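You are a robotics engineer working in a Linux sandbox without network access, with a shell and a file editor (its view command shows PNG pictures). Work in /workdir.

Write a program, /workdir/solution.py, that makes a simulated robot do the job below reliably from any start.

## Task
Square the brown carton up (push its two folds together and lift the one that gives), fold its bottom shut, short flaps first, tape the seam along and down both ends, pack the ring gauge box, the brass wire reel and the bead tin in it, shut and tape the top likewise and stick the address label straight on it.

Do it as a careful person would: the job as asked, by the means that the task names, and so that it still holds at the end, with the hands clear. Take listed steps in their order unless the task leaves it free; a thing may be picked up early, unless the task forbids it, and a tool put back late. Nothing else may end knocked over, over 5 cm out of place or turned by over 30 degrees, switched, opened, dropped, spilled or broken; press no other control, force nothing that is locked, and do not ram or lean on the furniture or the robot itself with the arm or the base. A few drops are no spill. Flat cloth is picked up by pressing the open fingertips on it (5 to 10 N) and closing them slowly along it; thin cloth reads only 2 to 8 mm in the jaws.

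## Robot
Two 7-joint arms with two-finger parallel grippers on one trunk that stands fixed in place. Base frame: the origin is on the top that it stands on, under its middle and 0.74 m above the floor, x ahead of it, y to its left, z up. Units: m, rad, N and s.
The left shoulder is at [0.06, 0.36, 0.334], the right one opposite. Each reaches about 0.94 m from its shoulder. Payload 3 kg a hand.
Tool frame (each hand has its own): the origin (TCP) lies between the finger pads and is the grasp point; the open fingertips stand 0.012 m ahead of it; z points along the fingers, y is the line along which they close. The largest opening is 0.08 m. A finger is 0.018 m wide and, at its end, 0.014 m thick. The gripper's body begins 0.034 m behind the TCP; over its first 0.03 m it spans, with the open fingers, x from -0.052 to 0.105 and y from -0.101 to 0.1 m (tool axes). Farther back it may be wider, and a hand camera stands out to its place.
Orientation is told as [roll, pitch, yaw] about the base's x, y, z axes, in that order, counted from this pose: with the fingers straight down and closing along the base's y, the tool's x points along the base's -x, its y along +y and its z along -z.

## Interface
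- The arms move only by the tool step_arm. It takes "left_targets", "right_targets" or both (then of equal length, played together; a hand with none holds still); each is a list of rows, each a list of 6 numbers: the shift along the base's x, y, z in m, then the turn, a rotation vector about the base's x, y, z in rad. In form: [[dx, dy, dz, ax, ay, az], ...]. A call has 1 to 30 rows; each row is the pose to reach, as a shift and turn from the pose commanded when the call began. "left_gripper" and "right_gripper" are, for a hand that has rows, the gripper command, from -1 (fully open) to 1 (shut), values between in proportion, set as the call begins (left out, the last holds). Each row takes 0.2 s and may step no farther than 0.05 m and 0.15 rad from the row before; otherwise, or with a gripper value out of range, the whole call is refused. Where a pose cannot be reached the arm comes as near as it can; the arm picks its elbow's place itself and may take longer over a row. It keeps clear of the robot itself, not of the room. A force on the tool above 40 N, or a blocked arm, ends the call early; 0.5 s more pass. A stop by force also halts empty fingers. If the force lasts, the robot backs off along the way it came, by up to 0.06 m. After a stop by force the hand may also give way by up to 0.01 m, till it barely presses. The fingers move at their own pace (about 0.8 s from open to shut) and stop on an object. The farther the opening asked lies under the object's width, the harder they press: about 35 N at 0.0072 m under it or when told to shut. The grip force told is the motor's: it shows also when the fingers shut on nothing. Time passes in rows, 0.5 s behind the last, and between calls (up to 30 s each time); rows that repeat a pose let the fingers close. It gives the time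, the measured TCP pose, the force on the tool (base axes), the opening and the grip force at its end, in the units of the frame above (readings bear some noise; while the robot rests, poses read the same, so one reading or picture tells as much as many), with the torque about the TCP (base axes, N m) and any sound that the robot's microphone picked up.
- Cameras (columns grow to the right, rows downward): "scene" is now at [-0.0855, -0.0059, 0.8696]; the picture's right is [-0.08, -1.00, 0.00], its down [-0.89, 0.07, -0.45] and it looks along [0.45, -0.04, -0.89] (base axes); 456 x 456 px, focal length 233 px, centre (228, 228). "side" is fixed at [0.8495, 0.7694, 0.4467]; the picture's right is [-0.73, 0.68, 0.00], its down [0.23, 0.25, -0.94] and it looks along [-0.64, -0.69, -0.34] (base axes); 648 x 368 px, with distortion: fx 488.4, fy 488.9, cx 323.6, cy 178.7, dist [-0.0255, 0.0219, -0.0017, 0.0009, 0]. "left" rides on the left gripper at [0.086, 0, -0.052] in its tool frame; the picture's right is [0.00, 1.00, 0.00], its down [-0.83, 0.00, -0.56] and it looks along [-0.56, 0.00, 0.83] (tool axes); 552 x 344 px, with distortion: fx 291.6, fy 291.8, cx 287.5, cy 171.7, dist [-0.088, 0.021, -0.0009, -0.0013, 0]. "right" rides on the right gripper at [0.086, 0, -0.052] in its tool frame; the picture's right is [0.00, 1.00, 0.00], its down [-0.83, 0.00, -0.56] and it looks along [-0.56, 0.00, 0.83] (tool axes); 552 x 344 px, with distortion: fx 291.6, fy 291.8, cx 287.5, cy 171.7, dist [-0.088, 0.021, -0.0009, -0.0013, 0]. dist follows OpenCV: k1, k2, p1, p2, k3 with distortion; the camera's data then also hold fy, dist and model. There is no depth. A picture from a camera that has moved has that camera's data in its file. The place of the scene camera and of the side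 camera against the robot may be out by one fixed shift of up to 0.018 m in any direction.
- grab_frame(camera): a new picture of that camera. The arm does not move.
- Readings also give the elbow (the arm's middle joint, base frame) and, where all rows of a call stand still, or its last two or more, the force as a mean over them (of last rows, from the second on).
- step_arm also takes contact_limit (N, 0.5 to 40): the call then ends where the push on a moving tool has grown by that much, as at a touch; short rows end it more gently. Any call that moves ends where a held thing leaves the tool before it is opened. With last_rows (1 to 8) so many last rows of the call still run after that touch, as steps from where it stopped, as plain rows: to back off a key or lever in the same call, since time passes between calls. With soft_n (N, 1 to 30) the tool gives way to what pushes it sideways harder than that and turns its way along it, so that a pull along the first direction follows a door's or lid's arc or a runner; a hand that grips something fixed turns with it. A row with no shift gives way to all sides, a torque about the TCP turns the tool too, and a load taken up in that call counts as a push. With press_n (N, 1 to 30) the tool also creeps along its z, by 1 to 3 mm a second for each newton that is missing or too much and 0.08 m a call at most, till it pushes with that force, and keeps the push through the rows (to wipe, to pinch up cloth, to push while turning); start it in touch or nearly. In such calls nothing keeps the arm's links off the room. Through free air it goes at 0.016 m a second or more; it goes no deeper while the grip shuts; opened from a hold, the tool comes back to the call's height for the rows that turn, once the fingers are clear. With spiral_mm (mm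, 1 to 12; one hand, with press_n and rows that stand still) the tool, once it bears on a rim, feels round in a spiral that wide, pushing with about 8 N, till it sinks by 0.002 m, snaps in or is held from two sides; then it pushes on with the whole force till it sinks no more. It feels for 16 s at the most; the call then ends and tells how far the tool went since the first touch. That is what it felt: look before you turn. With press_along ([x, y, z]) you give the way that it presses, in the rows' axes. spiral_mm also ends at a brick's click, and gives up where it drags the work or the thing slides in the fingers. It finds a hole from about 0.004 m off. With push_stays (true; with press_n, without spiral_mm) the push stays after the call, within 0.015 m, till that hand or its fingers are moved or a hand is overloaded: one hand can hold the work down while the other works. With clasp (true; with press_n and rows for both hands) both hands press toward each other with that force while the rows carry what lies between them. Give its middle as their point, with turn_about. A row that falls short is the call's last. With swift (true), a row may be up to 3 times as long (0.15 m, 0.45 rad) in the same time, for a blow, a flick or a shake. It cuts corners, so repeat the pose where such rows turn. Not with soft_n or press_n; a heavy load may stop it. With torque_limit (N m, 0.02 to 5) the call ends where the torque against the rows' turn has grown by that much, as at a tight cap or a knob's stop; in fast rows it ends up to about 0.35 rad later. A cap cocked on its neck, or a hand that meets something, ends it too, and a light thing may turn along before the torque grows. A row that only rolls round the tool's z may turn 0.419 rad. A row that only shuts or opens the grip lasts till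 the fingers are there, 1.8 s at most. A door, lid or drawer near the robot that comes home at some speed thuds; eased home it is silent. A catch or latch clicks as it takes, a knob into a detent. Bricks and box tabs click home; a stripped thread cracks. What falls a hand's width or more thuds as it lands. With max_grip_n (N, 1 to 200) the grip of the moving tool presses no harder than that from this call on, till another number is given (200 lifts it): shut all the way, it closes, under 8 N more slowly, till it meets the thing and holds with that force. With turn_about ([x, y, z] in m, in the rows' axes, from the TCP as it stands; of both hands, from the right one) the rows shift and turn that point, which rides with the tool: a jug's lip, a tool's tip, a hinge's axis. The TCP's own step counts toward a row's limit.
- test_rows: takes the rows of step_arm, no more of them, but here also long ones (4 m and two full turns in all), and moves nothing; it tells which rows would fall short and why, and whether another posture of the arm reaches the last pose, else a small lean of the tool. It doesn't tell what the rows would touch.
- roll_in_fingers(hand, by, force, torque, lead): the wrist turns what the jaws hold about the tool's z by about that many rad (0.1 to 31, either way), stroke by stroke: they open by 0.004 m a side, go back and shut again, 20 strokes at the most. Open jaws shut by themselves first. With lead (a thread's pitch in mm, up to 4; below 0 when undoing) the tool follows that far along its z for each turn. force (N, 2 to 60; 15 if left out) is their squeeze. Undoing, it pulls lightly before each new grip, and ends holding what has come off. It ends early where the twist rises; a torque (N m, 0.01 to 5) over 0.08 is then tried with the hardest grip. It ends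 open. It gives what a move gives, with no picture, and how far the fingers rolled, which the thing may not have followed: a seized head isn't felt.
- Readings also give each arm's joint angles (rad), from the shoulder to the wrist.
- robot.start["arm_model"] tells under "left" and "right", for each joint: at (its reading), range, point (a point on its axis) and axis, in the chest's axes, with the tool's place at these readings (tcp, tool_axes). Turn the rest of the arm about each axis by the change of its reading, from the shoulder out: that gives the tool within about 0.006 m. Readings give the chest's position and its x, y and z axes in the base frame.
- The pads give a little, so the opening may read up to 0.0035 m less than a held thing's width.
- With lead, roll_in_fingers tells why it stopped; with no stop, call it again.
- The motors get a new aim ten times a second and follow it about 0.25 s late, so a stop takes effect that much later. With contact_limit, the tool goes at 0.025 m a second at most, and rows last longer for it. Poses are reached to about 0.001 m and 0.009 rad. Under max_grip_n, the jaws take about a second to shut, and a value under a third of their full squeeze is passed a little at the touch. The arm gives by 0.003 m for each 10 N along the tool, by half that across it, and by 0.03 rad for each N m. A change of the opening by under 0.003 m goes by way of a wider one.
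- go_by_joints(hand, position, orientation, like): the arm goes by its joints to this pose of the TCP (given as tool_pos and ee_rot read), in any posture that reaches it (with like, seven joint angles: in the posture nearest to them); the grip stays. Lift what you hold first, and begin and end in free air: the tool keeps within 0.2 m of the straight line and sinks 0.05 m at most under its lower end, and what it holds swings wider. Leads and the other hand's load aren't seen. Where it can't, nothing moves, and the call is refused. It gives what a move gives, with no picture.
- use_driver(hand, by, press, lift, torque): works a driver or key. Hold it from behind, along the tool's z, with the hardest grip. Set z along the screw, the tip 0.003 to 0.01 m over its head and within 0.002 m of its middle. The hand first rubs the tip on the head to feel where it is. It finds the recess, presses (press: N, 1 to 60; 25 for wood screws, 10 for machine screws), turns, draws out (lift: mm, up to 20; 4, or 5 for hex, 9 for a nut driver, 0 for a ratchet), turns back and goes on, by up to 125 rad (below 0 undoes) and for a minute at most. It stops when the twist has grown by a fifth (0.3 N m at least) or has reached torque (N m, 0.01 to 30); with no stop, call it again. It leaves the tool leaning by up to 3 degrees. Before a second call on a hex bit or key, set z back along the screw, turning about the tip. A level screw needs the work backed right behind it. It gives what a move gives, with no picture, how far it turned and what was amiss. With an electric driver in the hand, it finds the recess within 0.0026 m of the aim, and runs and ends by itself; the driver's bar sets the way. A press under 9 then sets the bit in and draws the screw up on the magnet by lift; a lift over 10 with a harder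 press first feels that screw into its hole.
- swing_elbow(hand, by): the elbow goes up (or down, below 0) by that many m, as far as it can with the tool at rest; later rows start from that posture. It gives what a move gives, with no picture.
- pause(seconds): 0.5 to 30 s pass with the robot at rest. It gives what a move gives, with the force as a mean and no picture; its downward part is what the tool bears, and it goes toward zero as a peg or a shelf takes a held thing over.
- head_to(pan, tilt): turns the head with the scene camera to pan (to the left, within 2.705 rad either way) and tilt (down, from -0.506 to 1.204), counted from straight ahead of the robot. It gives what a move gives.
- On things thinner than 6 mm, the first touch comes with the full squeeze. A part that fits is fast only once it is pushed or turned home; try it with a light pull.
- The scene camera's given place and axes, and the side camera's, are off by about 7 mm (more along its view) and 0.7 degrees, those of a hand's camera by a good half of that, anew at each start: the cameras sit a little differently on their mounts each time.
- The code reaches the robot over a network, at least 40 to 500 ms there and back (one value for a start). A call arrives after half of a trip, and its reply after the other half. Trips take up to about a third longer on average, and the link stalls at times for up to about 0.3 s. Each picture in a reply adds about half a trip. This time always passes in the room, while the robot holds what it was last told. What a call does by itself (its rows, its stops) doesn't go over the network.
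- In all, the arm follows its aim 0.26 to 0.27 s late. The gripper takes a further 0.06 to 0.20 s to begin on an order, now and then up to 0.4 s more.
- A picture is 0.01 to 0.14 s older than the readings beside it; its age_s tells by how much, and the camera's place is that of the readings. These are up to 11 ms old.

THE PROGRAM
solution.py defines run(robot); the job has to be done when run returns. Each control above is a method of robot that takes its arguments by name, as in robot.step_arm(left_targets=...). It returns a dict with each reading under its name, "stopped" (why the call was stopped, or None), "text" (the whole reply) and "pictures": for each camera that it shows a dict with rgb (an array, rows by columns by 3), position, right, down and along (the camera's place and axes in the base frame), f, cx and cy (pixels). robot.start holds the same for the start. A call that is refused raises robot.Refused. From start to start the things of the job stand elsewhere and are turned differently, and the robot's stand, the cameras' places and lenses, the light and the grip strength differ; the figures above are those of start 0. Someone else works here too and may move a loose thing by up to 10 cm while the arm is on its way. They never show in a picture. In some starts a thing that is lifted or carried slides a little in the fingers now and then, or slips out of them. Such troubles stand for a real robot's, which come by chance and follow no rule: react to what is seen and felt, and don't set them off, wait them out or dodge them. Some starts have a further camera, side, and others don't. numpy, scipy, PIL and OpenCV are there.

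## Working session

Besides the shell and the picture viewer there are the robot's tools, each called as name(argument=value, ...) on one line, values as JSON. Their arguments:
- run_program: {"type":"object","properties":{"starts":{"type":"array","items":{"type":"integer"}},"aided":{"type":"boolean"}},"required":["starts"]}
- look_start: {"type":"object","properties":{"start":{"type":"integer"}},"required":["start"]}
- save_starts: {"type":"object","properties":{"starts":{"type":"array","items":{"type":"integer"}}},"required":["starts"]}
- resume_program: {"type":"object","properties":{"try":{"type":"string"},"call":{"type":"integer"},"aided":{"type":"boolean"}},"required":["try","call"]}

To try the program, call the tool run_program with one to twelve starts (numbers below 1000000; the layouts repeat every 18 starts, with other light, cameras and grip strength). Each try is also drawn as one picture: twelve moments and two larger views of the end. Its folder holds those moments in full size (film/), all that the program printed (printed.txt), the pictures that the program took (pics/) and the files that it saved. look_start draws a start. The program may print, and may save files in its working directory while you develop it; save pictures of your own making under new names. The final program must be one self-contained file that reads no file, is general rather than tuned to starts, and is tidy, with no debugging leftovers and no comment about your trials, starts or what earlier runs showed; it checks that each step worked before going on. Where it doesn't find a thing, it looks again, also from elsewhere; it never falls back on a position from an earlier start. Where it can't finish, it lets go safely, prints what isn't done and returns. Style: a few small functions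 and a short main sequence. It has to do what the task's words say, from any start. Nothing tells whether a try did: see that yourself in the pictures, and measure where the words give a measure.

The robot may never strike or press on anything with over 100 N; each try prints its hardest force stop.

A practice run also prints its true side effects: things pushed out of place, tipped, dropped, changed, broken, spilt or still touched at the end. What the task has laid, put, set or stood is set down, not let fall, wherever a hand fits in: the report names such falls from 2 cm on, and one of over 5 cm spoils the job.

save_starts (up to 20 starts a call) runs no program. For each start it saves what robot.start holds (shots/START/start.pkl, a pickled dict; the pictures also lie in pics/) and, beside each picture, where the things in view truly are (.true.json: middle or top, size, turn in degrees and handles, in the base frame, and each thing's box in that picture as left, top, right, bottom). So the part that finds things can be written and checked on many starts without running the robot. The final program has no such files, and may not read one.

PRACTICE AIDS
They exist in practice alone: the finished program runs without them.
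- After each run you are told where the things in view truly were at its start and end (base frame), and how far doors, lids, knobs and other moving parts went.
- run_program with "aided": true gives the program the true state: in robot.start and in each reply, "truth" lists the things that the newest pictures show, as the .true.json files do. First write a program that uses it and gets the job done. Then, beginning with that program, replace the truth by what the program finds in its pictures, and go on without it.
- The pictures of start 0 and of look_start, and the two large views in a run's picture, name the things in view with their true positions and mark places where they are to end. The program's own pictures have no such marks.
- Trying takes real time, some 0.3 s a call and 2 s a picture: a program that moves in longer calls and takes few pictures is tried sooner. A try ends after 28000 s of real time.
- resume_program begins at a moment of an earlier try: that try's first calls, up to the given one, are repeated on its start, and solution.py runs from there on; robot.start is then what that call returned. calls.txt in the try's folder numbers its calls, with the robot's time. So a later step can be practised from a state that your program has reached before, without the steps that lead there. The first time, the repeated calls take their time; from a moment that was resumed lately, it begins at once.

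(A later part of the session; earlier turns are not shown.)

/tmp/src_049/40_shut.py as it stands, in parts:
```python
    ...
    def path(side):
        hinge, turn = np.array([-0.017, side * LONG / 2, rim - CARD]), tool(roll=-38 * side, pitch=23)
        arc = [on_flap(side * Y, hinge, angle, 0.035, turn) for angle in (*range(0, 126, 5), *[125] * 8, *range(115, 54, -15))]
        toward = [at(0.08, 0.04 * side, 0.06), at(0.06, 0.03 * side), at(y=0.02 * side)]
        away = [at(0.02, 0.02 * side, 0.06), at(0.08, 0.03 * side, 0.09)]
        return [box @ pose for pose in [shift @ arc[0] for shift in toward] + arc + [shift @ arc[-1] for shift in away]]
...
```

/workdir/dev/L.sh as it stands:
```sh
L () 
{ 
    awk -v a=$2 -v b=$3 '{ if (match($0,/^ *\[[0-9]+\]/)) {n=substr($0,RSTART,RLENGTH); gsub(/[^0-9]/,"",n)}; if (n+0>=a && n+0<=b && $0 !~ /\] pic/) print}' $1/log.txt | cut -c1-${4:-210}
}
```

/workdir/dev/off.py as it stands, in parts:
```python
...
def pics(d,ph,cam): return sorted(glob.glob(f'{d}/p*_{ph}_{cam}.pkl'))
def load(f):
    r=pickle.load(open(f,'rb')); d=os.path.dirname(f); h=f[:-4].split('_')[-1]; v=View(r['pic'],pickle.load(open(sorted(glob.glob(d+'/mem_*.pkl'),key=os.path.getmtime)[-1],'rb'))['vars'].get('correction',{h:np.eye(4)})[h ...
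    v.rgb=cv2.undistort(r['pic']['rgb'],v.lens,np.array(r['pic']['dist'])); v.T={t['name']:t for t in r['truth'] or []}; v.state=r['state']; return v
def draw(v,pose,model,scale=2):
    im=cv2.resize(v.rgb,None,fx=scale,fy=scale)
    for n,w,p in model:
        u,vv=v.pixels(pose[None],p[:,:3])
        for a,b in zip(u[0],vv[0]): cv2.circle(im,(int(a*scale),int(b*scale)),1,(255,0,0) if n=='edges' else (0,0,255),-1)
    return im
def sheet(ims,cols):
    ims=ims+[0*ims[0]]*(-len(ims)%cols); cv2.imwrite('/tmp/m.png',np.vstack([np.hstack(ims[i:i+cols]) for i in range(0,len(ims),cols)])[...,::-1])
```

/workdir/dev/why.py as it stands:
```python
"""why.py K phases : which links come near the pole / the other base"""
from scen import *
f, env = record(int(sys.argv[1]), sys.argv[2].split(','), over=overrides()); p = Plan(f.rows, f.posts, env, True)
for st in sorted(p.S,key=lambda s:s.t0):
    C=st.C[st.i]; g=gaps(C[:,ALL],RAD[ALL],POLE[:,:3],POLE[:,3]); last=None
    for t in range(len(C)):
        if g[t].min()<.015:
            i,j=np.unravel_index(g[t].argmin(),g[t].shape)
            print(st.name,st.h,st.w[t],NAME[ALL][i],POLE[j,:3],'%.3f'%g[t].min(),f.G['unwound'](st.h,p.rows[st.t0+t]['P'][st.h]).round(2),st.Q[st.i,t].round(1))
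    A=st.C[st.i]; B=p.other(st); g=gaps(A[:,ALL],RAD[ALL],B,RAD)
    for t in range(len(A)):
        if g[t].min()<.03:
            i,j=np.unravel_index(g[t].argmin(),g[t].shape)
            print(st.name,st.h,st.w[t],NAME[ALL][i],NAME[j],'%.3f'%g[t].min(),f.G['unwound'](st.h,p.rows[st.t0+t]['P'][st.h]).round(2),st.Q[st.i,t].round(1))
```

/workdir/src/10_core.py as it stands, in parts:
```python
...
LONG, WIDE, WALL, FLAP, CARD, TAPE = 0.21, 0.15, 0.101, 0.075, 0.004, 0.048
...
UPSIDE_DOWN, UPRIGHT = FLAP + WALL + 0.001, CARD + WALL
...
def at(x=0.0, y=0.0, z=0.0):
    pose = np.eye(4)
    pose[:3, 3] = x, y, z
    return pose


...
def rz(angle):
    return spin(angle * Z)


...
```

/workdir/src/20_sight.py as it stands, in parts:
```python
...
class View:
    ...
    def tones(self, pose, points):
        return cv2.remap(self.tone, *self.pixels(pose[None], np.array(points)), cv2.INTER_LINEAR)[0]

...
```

```bash
cd /workdir/dev; timeout 40 python why.py 3 put 2>&1 | tail -12 | cut -c1-200
```

```text
park right slide:slid+30 l6 [-0.02  0.    0.18] 0.004 [ 0.07  0.17  0.    8.   -0.14  0.   89.  ] [ 1.2  0.6  0.2  2.3 -0.8  0.2  0.6]
park right slide:slid+31 l6 [-0.02  0.    0.22] 0.003 [ 0.07  0.16  0.03  8.   -0.14  0.   89.  ] [ 1.1  0.6  0.3  2.3 -0.7  0.2  0.5]
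park right slide:slid+31 l6 [-0.02  0.    0.22] -0.001 [ 0.07  0.16  0.05  8.   -0.14  0.   89.  ] [ 1.1  0.5  0.4  2.4 -0.7  0.2  0.5]
```

run_program(starts=[39,40,41,57,58,59,150,155,157,160], aided=true)

```text
start 39: the program ran to its end; ended at 867 s after 368 calls; force stops 0; side effects: kit tray was pushed out of place; picture: runs/065_start39/film.png
truly, at the start (base frame, m): brown carton middle [0.096, -0.185, 0.002], turned -90.0 degrees; ring gauge box middle [0.057, 0.128, 0.019], turned 179.0 degrees; brown carton inside top [0.051, -0.185, 0.079], turned -90.0 degrees; brass wire reel middle [0.1, 0.212, 0.017], turned 179.0 degrees; bead tin middle [0.014, 0.214, 0.018], turned 179.0 degrees; address label middle [0.27, 0.08, 0.075], turned -90.0 degrees; carton leaflet middle [0.516, -0.26, 0.133], turned -90.0 degrees; label feeder middle [0.296, 0.08, 0.038], turned -90.0 degrees; red tape gun middle [0.136, -0.59, 0.029], turned 10.0 degrees; brown carton back top flap middle [0.185, -0.335, 0.011], turned to 0.0 degrees (shut 90.0, open 0.0)
truly, at the end (base frame, m): brown carton middle [0.587, -0.059, 0.052], turned -64.0 degrees; ring gauge box middle [0.497, -0.1, 0.019], turned -153.0 degrees; brown carton inside top [0.518, -0.093, 0.008], turned -64.0 degrees; brass wire reel middle [0.476, -0.111, 0.047], turned -141.0 degrees; bead tin middle [0.081, 0.195, 0.018], turned 178.0 degrees; address label middle [0.272, 0.076, 0.075], turned -89.0 degrees; red tape gun middle [0.218, -0.642, 0.029], turned 47.0 degrees; carton leaflet middle [0.628, -0.77, 0.133], turned -93.0 degrees; brown carton right top flap middle [0.566, -0.191, 0.137], turned to -0.0 degrees (shut 90.0, open 0.0); brown carton back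 top flap middle [0.417, -0.146, 0.112], turned to -76.7 degrees (shut 90.0, open 0.0); brown carton right wall middle [0.566, -0.191, 0.052], turned to 88.6 degrees (shut 90.0, open 0.0)
truly, parts that move: brown carton back top flap turns from 90 (shut) to 0 (open) degrees: 0 at the start, -128.4 to 2 on the way, -76.7 at the end; brown carton front top flap turns from 90 (shut) to 0 (open) degrees: 0 at the start, -2 to 3.3 on the way, 0.1 at the end; brown carton left top flap turns from 90 (shut) to 0 (open) degrees: 0 at the start, -0.1 to 0.4 on the way, -0.1 at the end; brown carton left wall turns from 90 (shut) to 0 (open) degrees: 2 at the start, 2 to 135 on the way, 88.6 at the end; brown carton right top flap turns from 90 (shut) to 0 (open) degrees: -0 at the start, -0 to -0 on the way, -0 at the end; brown carton right wall turns from 90 (shut) to 0 (open) degrees: 2 at the start, 2 to 92.4 on the way, 88.6 at the end; brown carton back wall turns from 90 (shut) to 0 (open) degrees: 178 at the start, 45 to 178 on the way, 91.4 at the end; brown carton back bottom flap turns from 90 (shut) to 0 (open) degrees: 0 at the start, -0.8 to 90.3 on the way, 90 at the end
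survey@0 make@5 square@74 stand@129 shut@147 lay@227 stand2@250 splay@268 pack@290 !! [337] pack: the right hand fell short
!! [358] pack: the right hand fell short
FAILED at call 366: Trouble('gave up') require:41 <- run:87
   [368] final backt=-77 rightt=-0 rightW=89 tin[0.081,0.195,0.018]/178/0 label[0.272,0.076,0.075]/-89/0 tin/178 ([0.587, -0.059, 0.052], -64.0, 90) ([0.518, -0.093, 0.008], -64.0)

start 40: the program ran to its end; ended at 939 s after 361 calls; force stops 0; side effects: none; picture: runs/065_start40/film.png
truly, at the start (base frame, m): ring gauge box middle [0.086, 0.197, 0.019], turned 1.0 degrees; brown carton inside top [0.04, -0.161, 0.079], turned -103.0 degrees; brass wire reel middle [0.046, 0.11, 0.017], turned 1.0 degrees; bead tin middle [0.132, 0.113, 0.018], turned 1.0 degrees; address label middle [0.25, 0.057, 0.075], turned -105.0 degrees; carton leaflet middle [0.513, -0.234, 0.133], turned -82.0 degrees; label feeder middle [0.275, 0.05, 0.038], turned -105.0 degrees; red tape gun middle [0.145, -0.546, 0.029], turned -3.0 degrees
truly, at the end (base frame, m): brown carton middle [0.451, -0.116, 0.127], turned -63.0 degrees; ring gauge box middle [0.141, 0.206, 0.019], turned -16.0 degrees; brown carton inside top [0.52, -0.082, 0.171], turned -63.0 degrees; brass wire reel middle [0.077, 0.136, 0.017], turned -16.0 degrees; bead tin middle [0.16, 0.113, 0.018], turned -16.0 degrees; address label middle [0.25, 0.057, 0.075], turned -105.0 degrees; red tape gun middle [0.463, -0.589, 0.029], turned 97.0 degrees; carton leaflet middle [0.628, -0.77, 0.133], turned -94.0 degrees; brown carton right bottom flap middle [0.553, -0.145, 0.173], turned to 89.9 degrees (shut 90.0, open 0.0); brown carton front bottom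 flap middle [0.485, -0.099, 0.177], turned to 90.2 degrees (shut 90.0, open 0.0)
truly, parts that move: brown carton left top flap turns from 90 (shut) to 0 (open) degrees: 0 at the start, 0 to 0.8 on the way, 0.7 at the end; brown carton front top flap turns from 90 (shut) to 0 (open) degrees: 0 at the start, -1.4 to 2.1 on the way, -0.2 at the end; brown carton back top flap turns from 90 (shut) to 0 (open) degrees: 0 at the start, 0 to 3.3 on the way, 1.8 at the end; brown carton left wall turns from 90 (shut) to 0 (open) degrees: 2 at the start, 2 to 135 on the way, 87.5 at the end; brown carton right top flap turns from 90 (shut) to 0 (open) degrees: -0 at the start, -0 to -0 on the way, -0 at the end; brown carton back wall turns from 90 (shut) to 0 (open) degrees: 178 at the start, 45 to 178 on the way, 92.5 at the end; brown carton right bottom flap turns from 90 (shut) to 0 (open) degrees: -0 at the start, -0 to 115.7 on the way, 89.9 at the end; brown carton back bottom flap turns from 90 (shut) to 0 (open) degrees: 0 at the start, -1.1 to 90.3 on the way, 90.2 at the end
survey@0 make@5 square@76 stand@131 shut@149 !! [187] fetch_gun: a move was stopped in row 15 (right hand): the held thing left the tool; the commanded pose is now the measured one
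!! [251] shut_and_tape: the tape does not cover the seam and both ends
!! [321] return_gun: a move was stopped in row 12 (right hand): the held thing left the tool; the commanded pose is now the measured one
!! [337] return_gun: the tape gun is not in the fingers
!! [340] the tape gun is not back in its place
!! [347] shut_and_tape: the tape does not cover the seam and both ends
FAILED at call 353: Trouble('gave up') require:41 <- run:87
   [355] final frontb=90 rightb=90 rightW=88 box[0.141,0.206,0.019]/-16/0 tin[0.16,0.113,0.018]/-16/0 reel[0.077,0.136,0.017]/-16/0 label[0.25,0.057,0.075]/-105/0 tin/-16 ([0.451, -0.116, 0.127], -63.0, 90) ([0.52, -0.082, 0.171], -63.0)

start 41: the program ran to its end; ended at 309 s after 133 calls; force stops 1, the hardest at 46 N; side effects: kit tray was pushed out of place; picture: runs/065_start41/film.png
truly, at the start (base frame, m): brown carton middle [0.06, 0.162, 0.002], turned 151.0 degrees; ring gauge box middle [0.315, 0.031, 0.019], turned 31.0 degrees; brown carton inside top [0.081, 0.201, 0.079], turned 151.0 degrees; brass wire reel middle [0.322, -0.064, 0.017], turned 31.0 degrees; bead tin middle [0.396, -0.02, 0.018], turned 31.0 degrees; address label middle [0.16, -0.09, 0.075], turned 104.0 degrees; picking tray middle [0.338, -0.008, 0.006], turned 31.0 degrees
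truly, at the end (base frame, m): brown carton middle [0.292, 0.029, 0.153], turned 80.0 degrees; ring gauge box middle [0.362, -0.253, 0.019], turned 14.0 degrees; brown carton inside top [0.224, 0.058, 0.202], turned 80.0 degrees; brass wire reel middle [0.342, -0.344, 0.017], turned 15.0 degrees; bead tin middle [0.425, -0.322, 0.018], turned 15.0 degrees; address label middle [0.16, -0.09, 0.075], turned 104.0 degrees; folded purple t-shirt middle [0.588, -0.504, 0.031], turned 136.0 degrees; folded purple t-shirt middle [0.585, -0.513, 0.01], turned 134.0 degrees; picking tray middle [0.373, -0.296, 0.006], turned 14.0 degrees; brown carton right bottom flap middle [0.254, 0.189, 0.196], turned to -0.1 degrees (shut 90.0, open 0.0)
truly, parts that move: brown carton left bottom flap turns from 90 (shut) to 0 (open) degrees: 0 at the start, 0 to 0.4 on the way, 0.3 at the end; brown carton left wall turns from 90 (shut) to 0 (open) degrees: 2 at the start, 2 to 135 on the way, 73.8 at the end; brown carton front bottom flap turns from 90 (shut) to 0 (open) degrees: 0 at the start, 0 to 0.1 on the way, 0.1 at the end; brown carton left top flap turns from 90 (shut) to 0 (open) degrees: 0 at the start, -6.3 to 0.9 on the way, -1.6 at the end; brown carton front top flap turns from 90 (shut) to 0 (open) degrees: 0 at the start, -0.8 to 0.2 on the way, -0.8 at the end; brown carton back bottom flap turns from 90 (shut) to 0 (open) degrees: 0 at the start, -5.4 to 0 on the way, -1.2 at the end; brown carton back wall turns from 90 (shut) to 0 (open) degrees: 178 at the start, 45 to 178 on the way, 106.2 at the end; brown carton back top flap turns from 90 (shut) to 0 (open) degrees: 0 at the start, -1.3 to 0 on the way, -1.1 at the end
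survey@0 make@5 square@34 stand@100 !! [110] stand_up: a move was stopped in row 29 (right hand): the force on the tool passed its limit at 46 N (the readings are from after the stop); the commanded pose is now the 
!! [125] stand_up: the carton is not as it should be
FAILED at call 131: Trouble('gave up') require:41 <- run:87
   [133] final rightb=-0 tin/15 ([0.292, 0.029, 0.153], 80.0, 84) ([0.224, 0.058, 0.202], 80.0)

start 57: the program ran to its end; ended at 691 s after 254 calls; force stops 2, the hardest at 40 N; side effects: kit tray was pushed out of place; picture: runs/065_start57/film.png
truly, at the start (base frame, m): brown carton middle [0.096, -0.185, 0.002], turned -90.0 degrees; ring gauge box middle [0.057, 0.128, 0.019], turned 179.0 degrees; brown carton inside top [0.051, -0.185, 0.079], turned -90.0 degrees; brass wire reel middle [0.101, 0.212, 0.017], turned 179.0 degrees; bead tin middle [0.015, 0.214, 0.018], turned 179.0 degrees; address label middle [0.27, 0.08, 0.075], turned -90.0 degrees; carton leaflet middle [0.516, -0.26, 0.133], turned -90.0 degrees; label feeder middle [0.296, 0.08, 0.038], turned -90.0 degrees; brown carton back top flap middle [0.185, -0.335, 0.011], turned to 0.0 degrees (shut 90.0, open 0.0); red tape gun middle [0.136, -0.59, 0.029], turned 10.0 degrees
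truly, at the end (base frame, m): brown carton middle [0.442, -0.122, 0.127], turned -64.0 degrees; ring gauge box middle [0.12, 0.108, 0.019], turned 176.0 degrees; brass wire reel middle [0.168, 0.19, 0.017], turned 176.0 degrees; bead tin middle [0.082, 0.196, 0.018], turned 176.0 degrees; address label middle [0.277, 0.076, 0.075], turned -90.0 degrees; red tape gun middle [0.64, -0.408, 0.029], turned 94.0 degrees; carton leaflet middle [0.631, -0.777, 0.133], turned -94.0 degrees; brown carton right wall middle [0.559, -0.185, 0.127], turned to 89.5 degrees (shut 90.0, open 0.0); brown carton right bottom flap middle [0.542, -0.15, 0.175], turned to 87.5 degrees (shut 90.0, open 0.0); brown carton front bottom flap middle [0.469, -0.109, 0.2], turned to 52.5 degrees (shut 90.0, open 0.0)
truly, parts that move: brown carton back top flap turns from 90 (shut) to 0 (open) degrees: 0 at the start, 0 to 3.6 on the way, 0.7 at the end; brown carton front top flap turns from 90 (shut) to 0 (open) degrees: 0 at the start, -1.2 to 3.7 on the way, 1.4 at the end; brown carton left top flap turns from 90 (shut) to 0 (open) degrees: 0 at the start, 0 to 0.4 on the way, 0.2 at the end; brown carton left wall turns from 90 (shut) to 0 (open) degrees: 2 at the start, 2 to 135 on the way, 89.5 at the end; brown carton right top flap turns from 90 (shut) to 0 (open) degrees: -0 at the start, -0 to -0 on the way, -0 at the end; brown carton right wall turns from 90 (shut) to 0 (open) degrees: 2 at the start, 2 to 92.4 on the way, 89.5 at the end; brown carton back wall turns from 90 (shut) to 0 (open) degrees: 178 at the start, 45 to 178 on the way, 90.5 at the end; brown carton back bottom flap turns from 90 (shut) to 0 (open) degrees: 0 at the start, -1.7 to 90.3 on the way, 52.5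 at the end
survey@0 make@5 square@65 stand@120 shut@138 !! [180] fetch_gun: a move was stopped (right hand): the held thing left the tool; the commanded pose is now the measured one
!! [197] fetch_gun: a move was stopped in row 3 (right hand): the force on the tool passed its limit at 40 N (the readings are from after the stop); the commanded pose is now the 
!! [200] shut_and_tape: the tape gun is not in the hand
!! [234] fetch_gun: the way to the tape gun is not free
!! [242] fetch_gun: a move was stopped in row 3 (right hand): the force on the tool passed its limit at 40 N (the readings are from after the stop); the commanded pose is now the 
!! [245] shut_and_tape: the tape gun is not in the hand
FAILED at call 252: Trouble('gave up') require:41 <- run:87
   [254] final frontb=52 rightb=88 rightW=90 box[0.12,0.108,0.019]/176/0 tin[0.082,0.196,0.018]/176/0 reel[0.168,0.19,0.017]/176/0 label[0.277,0.076,0.075]/-90/0 tin/176 ([0.442, -0.122, 0.127], -64.0, 90) ([0.511, -0.088, 0.171], -64.0)

start 58: the program ran to its end; ended at 1334 s after 541 calls; force stops 0; side effects: none; picture: runs/065_start58/film.png
truly, at the start (base frame, m): brown carton middle [0.083, -0.171, 0.002], turned -103.0 degrees; ring gauge box middle [0.086, 0.197, 0.019], turned 1.0 degrees; brown carton inside top [0.04, -0.161, 0.079], turned -103.0 degrees; brass wire reel middle [0.046, 0.11, 0.017], turned 1.0 degrees; bead tin middle [0.132, 0.113, 0.018], turned 1.0 degrees; address label middle [0.25, 0.057, 0.075], turned -105.0 degrees; carton leaflet middle [0.513, -0.234, 0.133], turned -82.0 degrees; red tape gun middle [0.145, -0.546, 0.029], turned -3.0 degrees; brown carton back top flap middle [0.137, -0.337, 0.011], turned to 0.0 degrees (shut 90.0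, open 0.0); label feeder middle [0.275, 0.05, 0.038], turned -105.0 degrees
truly, at the end (base frame, m): brown carton middle [0.35, -0.189, 0.052], turned -69.0 degrees; address label middle [0.254, -0.248, 0.105], turned 20.0 degrees; brown carton right top flap middle [0.302, -0.284, 0.099], turned to 89.9 degrees (shut 90.0, open 0.0); carton leaflet middle [0.511, -0.235, 0.133], turned -83.0 degrees; folded purple t-shirt middle [0.24, 0.672, 0.031], turned -89.0 degrees; brown carton front top flap middle [0.314, -0.203, 0.103], turned to 90.1 degrees (shut 90.0, open 0.0); red tape gun middle [0.147, -0.548, 0.029], turned -1.0 degrees; folded purple t-shirt middle [0.249, 0.677, 0.01], turned -91.0 degrees; brown carton back top flap middle [0.244, -0.236, 0.103], turned to 90.2 degrees (shut 90.0, open 0.0)
truly, parts that move: brown carton back top flap turns from 90 (shut) to 0 (open) degrees: 0 at the start, -128.3 to 90.3 on the way, 90.2 at the end; brown carton left top flap turns from 90 (shut) to 0 (open) degrees: 0 at the start, 0 to 115.7 on the way, 89.9 at the end; brown carton front top flap turns from 90 (shut) to 0 (open) degrees: 0 at the start, -2 to 90.3 on the way, 90.1 at the end; brown carton left wall turns from 90 (shut) to 0 (open) degrees: 2 at the start, 2 to 135 on the way, 87.5 at the end; brown carton right top flap turns from 90 (shut) to 0 (open) degrees: -0 at the start, -0 to 109.2 on the way, 89.9 at the end; brown carton back wall turns from 90 (shut) to 0 (open) degrees: 178 at the start, 45 to 178 on the way, 92.5 at the end; brown carton right bottom flap turns from 90 (shut) to 0 (open) degrees: -0 at the start, -0 to 115.5 on the way, 89.7 at the end; brown carton back bottom flap turns from 90 (shut) to 0 (open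) degrees: 0 at the start, -1.5 to 90.3 on the way, 90 at the end
survey@0 make@5 square@67 stand@113 shut@131 lay@216 stand2@239 splay@257 pack@279 shut2@336 stick@417 put@454 == end at call 535
   [537] final backt=90 frontt=90 rightb=90 rightt=90 rightW=88 tin/-115 ([0.35, -0.189, 0.052], -69.0, 90) ([0.278, -0.216, 0.008], -69.0)

start 59: the program ran to its end; ended at 764 s after 269 calls; force stops 0; side effects: kit tray was pushed out of place; picture: runs/065_start59/film.png
truly, at the start (base frame, m): brown carton middle [0.06, 0.162, 0.002], turned 151.0 degrees; ring gauge box middle [0.315, 0.031, 0.019], turned 31.0 degrees; brown carton inside top [0.081, 0.201, 0.079], turned 151.0 degrees; brass wire reel middle [0.322, -0.064, 0.017], turned 31.0 degrees; bead tin middle [0.396, -0.02, 0.018], turned 31.0 degrees; address label middle [0.16, -0.09, 0.075], turned 104.0 degrees; picking tray middle [0.338, -0.008, 0.006], turned 31.0 degrees
truly, at the end (base frame, m): brown carton middle [0.313, 0.085, 0.127], turned 81.0 degrees; ring gauge box middle [0.359, -0.257, 0.019], turned 16.0 degrees; brown carton inside top [0.238, 0.097, 0.171], turned 81.0 degrees; brass wire reel middle [0.342, -0.349, 0.017], turned 16.0 degrees; bead tin middle [0.424, -0.325, 0.018], turned 16.0 degrees; address label middle [0.16, -0.09, 0.075], turned 104.0 degrees; folded purple t-shirt middle [0.588, -0.504, 0.031], turned 136.0 degrees; folded purple t-shirt middle [0.585, -0.513, 0.01], turned 134.0 degrees; picking tray middle [0.371, -0.3, 0.006], turned 16.0 degrees; brown carton right wall middle [0.255, 0.206, 0.127], turned to 87.5 degrees (shut 90.0, open 0.0); brown carton right bottom flap middle [0.248, 0.168, 0.173], turned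 to 89.9 degrees (shut 90.0, open 0.0)
truly, parts that move: brown carton left bottom flap turns from 90 (shut) to 0 (open) degrees: 0 at the start, 0 to 113.8 on the way, 89.9 at the end; brown carton left wall turns from 90 (shut) to 0 (open) degrees: 2 at the start, 2 to 135 on the way, 87.5 at the end; brown carton front bottom flap turns from 90 (shut) to 0 (open) degrees: 0 at the start, -1.5 to 90.3 on the way, 90.2 at the end; brown carton left top flap turns from 90 (shut) to 0 (open) degrees: 0 at the start, -1.3 to 0.9 on the way, -0.9 at the end; brown carton front top flap turns from 90 (shut) to 0 (open) degrees: 0 at the start, 0 to 3.2 on the way, 0.4 at the end; brown carton right bottom flap turns from 90 (shut) to 0 (open) degrees: -0 at the start, -0 to 116.9 on the way, 89.9 at the end; brown carton back bottom flap turns from 90 (shut) to 0 (open) degrees: 0 at the start, -1.5 to 90.3 on the way, 90.2 at the end; brown carton back wall turns from 90 (shut) to 0 (open) degrees: 178 at the start, 45 to 178 on the way, 92.5 at the end
survey@0 make@5 square@34 stand@82 shut@100 !! [181] shut_and_tape: the tape does not cover the seam and both ends
!! [261] shut_and_tape: the tape does not cover the seam and both ends
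FAILED at call 267: Trouble('gave up') require:41 <- run:87
   [269] final rightb=90 rightW=88 tin/16 ([0.313, 0.085, 0.127], 81.0, 90) ([0.238, 0.097, 0.171], 81.0)

start 150: the program ran to its end; ended at 1038 s after 410 calls; force stops 0; side effects: none; picture: runs/065_start150/film.png
truly, at the start (base frame, m): ring gauge box middle [0.271, -0.22, 0.019], turned -117.0 degrees; brown carton inside top [0.331, 0.178, 0.079], turned 94.0 degrees; brass wire reel middle [0.215, -0.144, 0.017], turned -117.0 degrees; bead tin middle [0.176, -0.22, 0.018], turned -117.0 degrees; address label middle [0.044, -0.146, 0.075], turned 91.0 degrees; brown carton front bottom flap middle [0.376, 0.181, 0.002], turned to 0.0 degrees (shut 90.0, open 0.0); brown carton left bottom flap middle [0.374, 0.151, 0.008], turned to 0.0 degrees (shut 90.0, open 0.0); brown carton back bottom flap middle [0.364, 0.331, 0.011], turned to 0.0 degrees (shut 90.0, open 0.0); brown carton right bottom flap middle [0.358, 0.36, 0.004], turned to -0.0 degrees (shut 90.0, open 0.0); brown carton left wall middle [0.289, 0.144, 0.008], turned to 2.0 degrees (shut 90.0, open 0.0); brown carton back wall middle [0.276, 0.324, 0.011], turned to 178.0 degrees (shut 90.0, open 0.0); brown carton right wall middle [0.274, 0.354, 0.004], turned to 2.0 degrees (shut 90.0, open 0.0); brown carton left top flap middle [0.205, 0.138, 0.008], turned to 0.0 degrees (shut 90.0, open 0.0); brown carton front top flap middle [0.198, 0.168, 0.002], turned to 0.0 degrees (shut 90.0, open 0.0)
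truly, at the end (base frame, m): brown carton middle [0.212, 0.16, 0.053], turned 79.0 degrees; address label middle [0.318, 0.126, 0.105], turned -13.0 degrees; brown carton right top flap middle [0.303, 0.215, 0.099], turned to 89.9 degrees (shut 90.0, open 0.0); brown carton right wall middle [0.308, 0.253, 0.052], turned to 87.5 degrees (shut 90.0, open 0.0); red tape gun middle [0.194, 0.575, 0.029], turned 170.0 degrees
truly, parts that move: brown carton front bottom flap turns from 90 (shut) to 0 (open) degrees: 0 at the start, 0 to 90.3 on the way, 90 at the end; brown carton left bottom flap turns from 90 (shut) to 0 (open) degrees: 0 at the start, 0 to 115.2 on the way, 89.7 at the end; brown carton back bottom flap turns from 90 (shut) to 0 (open) degrees: 0 at the start, -2.2 to 90.3 on the way, 90 at the end; brown carton right bottom flap turns from 90 (shut) to 0 (open) degrees: -0 at the start, -0 to 115.9 on the way, 89.7 at the end; brown carton left wall turns from 90 (shut) to 0 (open) degrees: 2 at the start, 2 to 135 on the way, 87.5 at the end; brown carton back wall turns from 90 (shut) to 0 (open) degrees: 178 at the start, 45 to 178 on the way, 92.5 at the end; brown carton right wall turns from 90 (shut) to 0 (open) degrees: 2 at the start, 2 to 135 on the way, 87.5 at the end; brown carton left top flap turns from 90 (shut) to 0 (open) degrees: 0 at the start, 0 to 115.7 on the way, 89.9 at the end
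survey@0 make@5 square@5 stand@60 shut@79 lay@158 stand2@181 splay@200 pack@223 shut2@293 stick@374 put@408 == end at call 408
   [410] final rightt=90 rightW=88 box[0.299,0.141,0.019]/-10/0 tin[0.275,0.146,0.048]/12/0 reel[0.328,0.137,0.047]/-23/0 label[0.318,0.126,0.105]/-13/0 tin/12 ([0.212, 0.16, 0.053], 79.0, 90) ([0.288, 0.145, 0.008], 79.0)

start 155: the program ran to its end; ended at 1004 s after 403 calls; force stops 0; side effects: none; picture: runs/065_start155/film.png
truly, at the start (base frame, m): brown carton middle [0.156, 0.158, 0.002], turned 60.0 degrees; ring gauge box middle [0.204, -0.205, 0.019], turned 148.0 degrees; brown carton inside top [0.195, 0.136, 0.079], turned 60.0 degrees; brass wire reel middle [0.285, -0.156, 0.017], turned 148.0 degrees; bead tin middle [0.212, -0.11, 0.018], turned 148.0 degrees; address label middle [0.04, -0.133, 0.075], turned 83.0 degrees; brown carton back bottom flap middle [0.309, 0.242, 0.011], turned to 0.0 degrees (shut 90.0, open 0.0); brown carton right bottom flap middle [0.321, 0.27, 0.004], turned to -0.0 degrees (shut 90.0, open 0.0); brown carton back wall middle [0.232, 0.287, 0.011], turned to 178.0 degrees (shut 90.0, open 0.0); brown carton front bottom flap middle [0.233, 0.113, 0.002], turned to 0.0 degrees (shut 90.0, open 0.0); brown carton back top flap middle [0.156, 0.332, 0.011], turned to 0.0 degrees (shut 90.0, open 0.0); brown carton left bottom flap middle [0.214, 0.089, 0.008], turned to 0.0 degrees (shut 90.0, open 0.0)
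truly, at the end (base frame, m): brown carton middle [0.213, 0.158, 0.053], turned 79.0 degrees; address label middle [0.319, 0.124, 0.105], turned -12.0 degrees; brown carton right top flap middle [0.303, 0.214, 0.099], turned to 89.9 degrees (shut 90.0, open 0.0); brown carton right wall middle [0.309, 0.252, 0.052], turned to 87.6 degrees (shut 90.0, open 0.0); red tape gun middle [0.167, 0.576, 0.029], turned 170.0 degrees
truly, parts that move: brown carton back bottom flap turns from 90 (shut) to 0 (open) degrees: 0 at the start, -2.3 to 90.3 on the way, 89.9 at the end; brown carton right bottom flap turns from 90 (shut) to 0 (open) degrees: -0 at the start, -0 to 113 on the way, 89.7 at the end; brown carton back wall turns from 90 (shut) to 0 (open) degrees: 178 at the start, 45 to 178 on the way, 92.4 at the end; brown carton front bottom flap turns from 90 (shut) to 0 (open) degrees: 0 at the start, -1.2 to 90.3 on the way, 89.9 at the end; brown carton back top flap turns from 90 (shut) to 0 (open) degrees: 0 at the start, -130.3 to 90.3 on the way, 90.2 at the end; brown carton left bottom flap turns from 90 (shut) to 0 (open) degrees: 0 at the start, 0 to 118.7 on the way, 89.7 at the end; brown carton left wall turns from 90 (shut) to 0 (open) degrees: 2 at the start, 2 to 135 on the way, 87.6 at the end; brown carton front top flap turns from 90 (shut) to 0 (open) degrees: 0 at the start, -2.4 to 90.3 on the way, 90.2 at the end
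survey@0 make@5 square@5 stand@51 shut@71 lay@150 stand2@173 splay@192 pack@215 shut2@286 stick@367 put@401 == end at call 401
   [403] final rightt=90 rightW=88 box[0.3,0.139,0.019]/-10/0 tin[0.273,0.146,0.048]/-119/0 reel[0.334,0.135,0.047]/-72/0 label[0.319,0.124,0.105]/-12/0 tin/-119 ([0.213, 0.158, 0.053], 79.0, 90) ([0.289, 0.144, 0.008], 79.0)

start 157: the program ran to its end; ended at 995 s after 393 calls; force stops 0; side effects: none; picture: runs/065_start157/film.png
truly, at the start (base frame, m): brown carton middle [0.153, 0.143, 0.002], turned 96.0 degrees; ring gauge box middle [0.213, -0.097, 0.019], turned -18.0 degrees; brown carton inside top [0.197, 0.148, 0.079], turned 96.0 degrees; brass wire reel middle [0.147, -0.165, 0.017], turned -18.0 degrees; bead tin middle [0.228, -0.192, 0.018], turned -18.0 degrees; address label middle [0.008, -0.171, 0.075], turned 67.0 degrees; brown carton back bottom flap middle [0.225, 0.302, 0.011], turned to 0.0 degrees (shut 90.0, open 0.0); brown carton front bottom flap middle [0.241, 0.153, 0.002], turned to 0.0 degrees (shut 90.0, open 0.0); brown carton left bottom flap middle [0.241, 0.122, 0.008], turned to 0.0 degrees (shut 90.0, open 0.0)
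truly, at the end (base frame, m): brown carton middle [0.155, 0.158, 0.053], turned 80.0 degrees; address label middle [0.26, 0.129, 0.105], turned -12.0 degrees; brown carton right top flap middle [0.245, 0.215, 0.099], turned to 89.9 degrees (shut 90.0, open 0.0); brown carton right wall middle [0.25, 0.253, 0.052], turned to 87.5 degrees (shut 90.0, open 0.0)
truly, parts that move: brown carton back bottom flap turns from 90 (shut) to 0 (open) degrees: 0 at the start, -1.4 to 90.3 on the way, 89.9 at the end; brown carton front bottom flap turns from 90 (shut) to 0 (open) degrees: 0 at the start, -0.3 to 90.3 on the way, 89.9 at the end; brown carton left bottom flap turns from 90 (shut) to 0 (open) degrees: 0 at the start, 0 to 119 on the way, 89.7 at the end; brown carton back wall turns from 90 (shut) to 0 (open) degrees: 178 at the start, 45 to 178 on the way, 92.5 at the end; brown carton left wall turns from 90 (shut) to 0 (open) degrees: 2 at the start, 2 to 135 on the way, 87.5 at the end; brown carton back top flap turns from 90 (shut) to 0 (open) degrees: 0 at the start, -126.5 to 90.3 on the way, 90.2 at the end; brown carton left top flap turns from 90 (shut) to 0 (open) degrees: 0 at the start, 0 to 114.7 on the way, 89.9 at the end; brown carton front top flap turns from 90 (shut) to 0 (open) degrees: 0 at the start, -2.3 to 90.3 on the way, 90.2 at the end
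survey@0 make@5 square@5 stand@51 shut@70 lay@150 stand2@173 splay@192 pack@215 shut2@276 stick@357 put@391 == end at call 391
   [393] final rightt=90 rightW=88 box[0.243,0.139,0.019]/171/0 tin[0.214,0.145,0.048]/75/0 reel[0.268,0.137,0.047]/119/0 label[0.26,0.129,0.105]/-12/0 tin/75 ([0.155, 0.158, 0.053], 80.0, 90) ([0.231, 0.145, 0.008], 80.0)

start 160: the program ran to its end; ended at 970 s after 401 calls; force stops 0; side effects: none; picture: runs/065_start160/film.png
truly, at the start (base frame, m): brown carton middle [0.204, 0.135, 0.002], turned 90.0 degrees; ring gauge box middle [0.304, -0.124, 0.019], turned -107.0 degrees; brown carton inside top [0.249, 0.135, 0.079], turned 90.0 degrees; brass wire reel middle [0.235, -0.059, 0.017], turned -107.0 degrees; bead tin middle [0.21, -0.141, 0.018], turned -107.0 degrees; address label middle [0.03, -0.13, 0.075], turned 90.0 degrees; brown carton back bottom flap middle [0.293, 0.285, 0.011], turned to 0.0 degrees (shut 90.0, open 0.0); brown carton right bottom flap middle [0.289, 0.315, 0.004], turned to -0.0 degrees (shut 90.0, open 0.0); brown carton front bottom flap middle [0.293, 0.135, 0.002], turned to 0.0 degrees (shut 90.0, open 0.0); brown carton back wall middle [0.204, 0.285, 0.011], turned to 178.0 degrees (shut 90.0, open 0.0); picking tray middle [0.261, -0.111, 0.006], turned -107.0 degrees; brown carton left bottom flap middle [0.289, 0.105, 0.008], turned to 0.0 degrees (shut 90.0, open 0.0)
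truly, at the end (base frame, m): brown carton middle [0.207, 0.159, 0.053], turned 81.0 degrees; address label middle [0.315, 0.125, 0.105], turned -9.0 degrees; brown carton right top flap middle [0.296, 0.217, 0.099], turned to 89.8 degrees (shut 90.0, open 0.0); brown carton right wall middle [0.301, 0.255, 0.053], turned to 87.5 degrees (shut 90.0, open 0.0); red tape gun middle [0.163, 0.54, 0.029], turned -170.0 degrees
truly, parts that move: brown carton back bottom flap turns from 90 (shut) to 0 (open) degrees: 0 at the start, -2.2 to 90.3 on the way, 89.9 at the end; brown carton right bottom flap turns from 90 (shut) to 0 (open) degrees: -0 at the start, -0 to 119.3 on the way, 89.7 at the end; brown carton front bottom flap turns from 90 (shut) to 0 (open) degrees: 0 at the start, 0 to 90.3 on the way, 89.9 at the end; brown carton back wall turns from 90 (shut) to 0 (open) degrees: 178 at the start, 45 to 178 on the way, 92.5 at the end; brown carton left bottom flap turns from 90 (shut) to 0 (open) degrees: 0 at the start, 0 to 117.4 on the way, 89.7 at the end; brown carton left wall turns from 90 (shut) to 0 (open) degrees: 2 at the start, 2 to 135 on the way, 87.5 at the end; brown carton back top flap turns from 90 (shut) to 0 (open) degrees: 0 at the start, -126.8 to 90.3 on the way, 90.2 at the end; brown carton front top flap turns from 90 (shut) to 0 (open) degrees: 0 at the start, -2.3 to 90.3 on the way, 90.1 at the end
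survey@0 make@5 square@5 stand@55 shut@77 lay@156 stand2@182 splay@201 pack@224 shut2@284 stick@365 put@399 == end at call 399
   [401] final rightt=90 rightW=88 box[0.299,0.144,0.019]/-10/0 tin[0.268,0.148,0.048]/6/0 reel[0.324,0.139,0.047]/-9/0 label[0.315,0.125,0.105]/-9/0 tin/6 ([0.207, 0.159, 0.053], 81.0, 90) ([0.283, 0.147, 0.008], 81.0)
```

```bash
cd /workdir; cp -r src /tmp/src_065; cd runs; . ../dev/L.sh; echo == 39; L 065_start39 326 338 230 | grep -v "^   fit\|^   \["; echo == 57; L 065_start57 175 181 190| grep -v "^   "; echo == 40;  L 065_start40 184 188 170| grep -v "^   "; L 065_start40 316 322 170| grep -v "^   "; echo == 41;  L 065_start41 103 111 170; echo == 59;  L 065_start59 85 95 170; cd ..; ls runs/065_start40/p2[45]*_shut_[lr]*.pkl runs/065_start59/p1[78]*_shut_[lr]*.pkl
```

```text
== 39
[326] st6 R p=[0.4749 -0.1109 0.1702] F=[0.2 0.0 -0.3] T=[0.0 0.0 0.0] o=0.0635 q=[0.1 0.2 0.4 2.2 -0.0 1.1 0.1]  
[328] st2 R p=[0.4753 -0.1124 0.2388] F=[-0.6 1.2 -1.3] T=[-0.0 0.0 -0.0] o=0.0635 q=[0.1 0.1 0.4 2.1 0.0 1.2 0.1]  
-- pick
[330] st9 R p=[0.2669 0.1528 0.2897] F=[-0.3 0.6 0.0] T=[0.0 0.0 -0.0] o=0.0796 q=[0.4 0.4 0.6 1.8 0.5 1.6 0.9]  
[331] go0 R p=[0.2669 0.1529 0.2896] F=[0.1 -0.1 -0.2] T=[0.0 -0.0 -0.0] o=0.0796 q=[0.3 0.5 0.7 1.8 0.5 1.5 0.9]  
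[333] st26 R p=[0.2622 0.1695 0.2514] F=[-0.5 0.6 0.7] T=[0.0 0.0 -0.0] o=0.0796 q=[0.0 0.3 1.1 2.1 0.0 0.9 -1.5]  
[334] st21 R p=[0.0678 0.1769 0.1095] F=[-0.5 0.9 0.6] T=[-0.0 -0.0 0.0] o=0.0796 q=[0.7 0.5 0.8 2.3 -1.1 0.5 -1.8]  
[336] st2 R p=[0.0773 0.1879 0.071] F=[-0.7 -0.3 0.5] T=[-0.0 0.0 -0.0] o=0.0627 q=[0.7 0.6 0.7 2.2 -1.2 0.5 -1.7]  
[337] st10 R p=[0.0779 0.1887 0.0682] F=[0.1 0.0 -0.4] T=[0.0 -0.0 -0.0] o=0.0627 q=[0.7 0.6 0.7 2.2 -1.2 0.5 -1.7]  right OOR: row 2 (row 2: the arm would meet the robot's body; short by 0.005 m and 0.0 rad)
!! [337] pack: the right hand fell short
-- let_go
[338] st5 R p=[0.0778 0.1879 0.0709] F=[0.3 0.4 0.5] T=[-0.0 0.0 0.0] o=0.0786 q=[0.7 0.6 0.7 2.2 -1.2 0.5 -1.7]  
== 57
[175] st5 R p=[0.2019 -0.6838 0.0287] F=[-0.5 1.1 2.4] T=[0.1 0.1 0.0] o=0.022 q=[-0.9 0.3 -0.3 2.6 0.9 0.6 0.2]  
[176] st19 R p=[0.5821 -0.4529 0.3307] F=[-0.5 0.2 -3.8] T=[-0.1 -0.2 0.0] o=0.022 q=[-0.3 0.1 0.0 1.9 0.2 1.5 0.7]  
[178] go0 R p=[0.5804 -0.4508 0.3303] F=[0.7 0.5 -3.5] T=[-0.2 -0.2 0.0] o=0.022 q=[-1.4 0.5 1.4 1.9 -0.2 1.5 1.0]  
[179] st20 R p=[0.6 -0.3798 0.3774] F=[0.5 0.6 -4.4] T=[0.0 0.0 -0.0] o=0.022 q=[-1.9 0.6 1.7 2.6 -0.9 -0.3 0.2]  
[180] go0 R p=[0.5961 -0.3688 0.3868] F=[-0.1 0.4 0.1] T=[-0.0 -0.0 0.0] o=0.0002 q=[-1.8 0.8 1.6 2.3 -2.1 -0.1 1.3] stopped (right hand): the held thing left the tool heard: thud
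!! [180] fetch_gun: a move was stopped (right hand): the held thing left the tool; the commanded pose is now the measured one
-- let_go
[181] st5 R p=[0.5937 -0.3699 0.388] F=[-0.7 0.4 0.0] T=[-0.0 0.0 0.0] o=0.016 q=[-1.9 0.8 1.6 2.3 -2.1 -0.1 1.3]  
== 40
[185] st2 R p=[0.2023 -0.6837 0.0299] F=[0.4 -0.6 -0.1] T=[0.0 0.0 -0.0] o=0.0801 q=[-0.9 0.3 -0.3 2.6 0.9 0.6 0.2]  
[186] st5 R p=[0.2028 -0.6832 0.0301] F=[1.1 0.4 0.1] T=[0.0 0.0 0.0] o=0.022 q=[-0.9 0.3 -0.3 2.6 0.9 0.6 0.3]  
[187] st19 R p=[0.4388 -0.5624 0.2511] F=[0.1 0.6 0.2] T=[0.0 -0.0 0.0] o=0.0 q=[-0.5 -0.1 -0.1 2.4 0.2 1.1 0.8] stopped in row 15 (right hand): the held thing left the t
!! [187] fetch_gun: a move was stopped in row 15 (right hand): the held thing left the tool; the commanded pose is now the measured one
-- let_go
[188] st5 R p=[0.439 -0.5637 0.2529] F=[-0.7 -0.3 0.0] T=[0.0 -0.0 0.0] o=0.0162 q=[-0.5 -0.1 -0.1 2.4 0.2 1.1 0.8]  
[316] st1 R p=[0.4387 -0.0152 0.453] F=[0.1 -1.0 -4.3] T=[0.1 0.0 0.0] o=0.0218 q=[-0.2 -0.7 0.7 2.6 -1.0 -0.2 1.2]  
[317] st9 R p=[0.5896 -0.3092 0.4494] F=[-0.4 0.0 -4.8] T=[0.1 0.0 0.0] o=0.0218 q=[0.5 -0.2 -0.7 2.3 -1.6 -0.6 1.1]  
[318] st14 L p=[0.2257 0.0485 0.3208] F=[-0.2 0.2 0.5] T=[0.0 0.0 -0.0] o=0.0803 q=[-1.0 1.0 2.2 2.6 -0.8 1.4 -0.9]  
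-- return_gun
[320] st23 R p=[0.5814 -0.4508 0.3294] F=[0.3 0.2 -3.8] T=[-0.2 -0.2 -0.0] o=0.0218 q=[1.7 -0.7 -1.6 1.9 -0.4 1.5 1.2]  
[321] st19 R p=[0.3312 -0.6471 0.1894] F=[-0.3 -1.3 -0.3] T=[0.0 -0.1 0.0] o=0.0 q=[0.5 -0.8 -1.5 2.6 -0.6 1.0 1.5] stopped in row 12 (right hand): the held thing left th
!! [321] return_gun: a move was stopped in row 12 (right hand): the held thing left the tool; the commanded pose is now the measured one
-- let_go
[322] st5 R p=[0.3329 -0.6468 0.1931] F=[0.3 0.0 -0.2] T=[0.0 -0.0 0.0] o=0.016 q=[0.5 -0.8 -1.4 2.6 -0.6 1.0 1.5]  
== 41
   fit recognise  [0.3464, -0.0388, 0.0] yaw -1.2 shear -2.4 score 0.47
   [104] look_at_carton backb=0 backt=0 backW=88 frontb=0 leftb=0 leftt=0 leftW=92 rightb=-0 rightt=0 rightW=92 tin/15 ([0.343, -0.026, 0.002], 89.0, 0) ([0.388, -0.027, 
[105] st14 L p=[0.45 0.5171 0.3302] F=[0.6 -0.1 0.9] T=[0.0 0.0 0.0] o=0.0796 q=[-0.4 -0.4 0.0 2.5 0.0 1.0 -0.0]  
[105] st14 R p=[0.45 -0.5178 0.3294] F=[0.4 -0.2 0.2] T=[0.0 0.0 -0.0] o=0.0794 q=[-0.4 -0.4 0.0 2.5 0.0 1.0 -0.0]  
[106] st26 R p=[0.5116 -0.0918 0.2197] F=[0.4 0.3 0.3] T=[-0.0 0.0 0.0] o=0.0294 q=[-0.0 1.0 0.5 1.2 0.5 2.3 -0.8]  
[107] go0 R p=[0.511 -0.0924 0.2197] F=[-0.7 0.1 -0.3] T=[-0.0 0.0 -0.0] o=0.0294 q=[0.2 1.0 0.1 1.2 0.7 2.4 -1.0]  
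[108] st8 R p=[0.4649 -0.0912 0.1568] F=[-0.2 0.4 -0.5] T=[0.0 -0.0 -0.0] o=0.0294 q=[0.3 0.9 0.1 1.4 0.6 2.2 -1.1]  
[109] st5 R p=[0.4649 -0.0912 0.1566] F=[-0.2 -0.3 -0.5] T=[0.0 -0.1 -0.0] o=0.0027 q=[0.3 0.9 0.1 1.4 0.6 2.2 -1.1]  
[110] st29 R p=[0.1601 0.0815 0.2868] F=[-0.2 2.9 5.5] T=[-0.3 0.2 -0.0] o=0.0032 q=[0.7 -0.4 0.6 2.6 0.4 0.7 -0.3] stopped in row 29 (right hand): passed its limit at 46
!! [110] stand_up: a move was stopped in row 29 (right hand): the force on the tool passed its limit at 46 N (the readings are from after the stop); the commanded pose is
-- let_go
[111] st5 R p=[0.1603 0.0812 0.2895] F=[-1.1 -0.1 0.7] T=[0.0 -0.0 0.0] o=0.0193 q=[0.7 -0.4 0.6 2.6 0.4 0.7 -0.3]  
== 59
   fit recognise  [0.3469, -0.042, 0.0] yaw -4.3 shear -2.5 score 0.45
   [86] look_at_carton backb=0 backt=0 backW=88 frontb=0 leftb=0 leftt=0 leftW=92 rightb=-0 rightt=0 rightW=92 tin/16 ([0.346, -0.03, 0.002], 86.0, 0) ([0.391, -0.033, 0.
[87] st14 L p=[0.4481 0.5167 0.3312] F=[-0.2 -0.7 0.4] T=[-0.0 0.0 -0.0] o=0.0802 q=[-0.4 -0.4 0.0 2.5 0.0 1.0 -0.0]  
[87] st14 R p=[0.4501 -0.5155 0.3304] F=[0.5 0.0 -0.2] T=[0.0 -0.0 0.0] o=0.08 q=[-0.4 -0.4 0.0 2.5 0.0 1.0 -0.0]  
[88] st26 R p=[0.5092 -0.1054 0.2198] F=[-0.3 0.0 0.0] T=[0.0 -0.0 0.0] o=0.0302 q=[-0.1 1.0 0.5 1.3 0.5 2.2 -0.8]  
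[89] go0 R p=[0.5085 -0.1047 0.2206] F=[0.1 0.2 -0.4] T=[-0.0 -0.0 0.0] o=0.0302 q=[0.2 0.9 0.0 1.3 0.7 2.3 -1.0]  
[90] st8 R p=[0.4616 -0.1003 0.1556] F=[-0.7 -0.4 0.0] T=[0.0 -0.0 0.0] o=0.0302 q=[0.3 0.9 0.0 1.5 0.7 2.2 -1.1]  
[91] st5 R p=[0.4617 -0.1003 0.1555] F=[-0.1 0.6 -0.7] T=[-0.0 -0.0 -0.1] o=0.0031 q=[0.3 0.9 0.0 1.5 0.7 2.2 -1.1]  
[92] st30 R p=[0.1588 0.0775 0.2559] F=[-0.8 -1.8 4.2] T=[0.4 0.0 0.0] o=0.0032 q=[0.8 -0.3 0.6 2.6 0.3 0.6 -0.3]  
[93] st7 R p=[0.1595 0.0778 0.2517] F=[0.0 -0.3 0.6] T=[0.0 0.0 -0.0] o=0.0031 q=[0.7 -0.3 0.6 2.6 0.3 0.6 -0.3] stopped in row 4 (right hand): changed by as much as was 
[94] st5 R p=[0.1597 0.078 0.2517] F=[0.4 -0.2 -0.1] T=[0.0 0.0 -0.0] o=0.0303 q=[0.7 -0.3 0.6 2.6 0.3 0.6 -0.3]  
[95] st2 R p=[0.1582 0.0677 0.3113] F=[-0.5 -0.2 0.1] T=[0.0 0.1 -0.0] o=0.0303 q=[0.8 -0.5 0.6 2.6 0.3 0.8 -0.3]  
runs/065_start40/p249_shut_left.pkl
runs/065_start40/p250_shut_right.pkl
runs/065_start40/p259_shut_left.pkl
runs/065_start59/p179_shut_left.pkl
runs/065_start59/p180_shut_right.pkl
runs/065_start59/p189_shut_left.pkl
```

```bash
cd /workdir; cat > /tmp/t1.py <<'E'
import sys; sys.path.insert(0,'/workdir/dev')
from off import *
ims=[]
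for d,n,hands in (('065_start40',251,('right','left')),('065_start59',181,('left','right'))):
    d='/workdir/runs/'+d; L=open(d+'/log.txt').read().split(f'!! [{n}]')[0]
    m=re.findall(r'fit recognise +(\[.*?\]) yaw (\S+) shear \S+ score (\S+)',L)[-1]; print(m); box=at(*eval(m[0]))@rz(float(m[1])); rim=UPSIDE_DOWN
    for h,side in zip(hands,(1,-1)):
        f=[f for f in pics(d,'shut',h) if int(f.split('/p')[-1][:3])<=n][-1]; v=load(f)
        def redness(across, stretch): return np.median(v.tones(box, [(x, side * y, z) for x in across for y, z in np.linspace(*stretch, 5)])[:, :2].sum(axis=1))
        down = [[(LONG / 2 + CARD, rim - depth), (LONG / 2 + CARD, rim - depth - 0.012)] for depth in (0.012, 0.024, 0.036)]
        along = [[(y, rim), (y + 0.02, rim)] for y in (0, 0.02, 0.04, 0.06, 0.08)]
        print(f[-24:],np.array([redness((-0.01, 0, 0.01), s) - redness((-0.05, -0.04, 0.04, 0.05), s) for s in down+along]).round(2))
        pts=np.array([(x,side*y,z) for s in down+along for x in (0,-.045,.045) for y,z in s])
        ims.append(draw(v,box,[('x',1,pts)],1))
sheet(ims,2)
E
python /tmp/t1.py
```

```text
('[0.5178, -0.0819, 0.0]', '-152.6', '0.61')
rt40/p250_shut_right.pkl [0.28 0.34 0.37 0.64 0.64 0.63 0.64 0.64]
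art40/p249_shut_left.pkl [0.7  0.63 0.   0.59 0.59 0.6  0.6  0.6 ]
('[0.2364, 0.1034, 0.0]', '-9.8', '0.55')
art59/p179_shut_left.pkl [ 0.61  0.61  0.59 -0.09 -0.12 -0.12 -0.08 -0.  ]
rt59/p180_shut_right.pkl [0.22 0.23 0.27 0.72 0.73 0.71 0.69 0.68]
```

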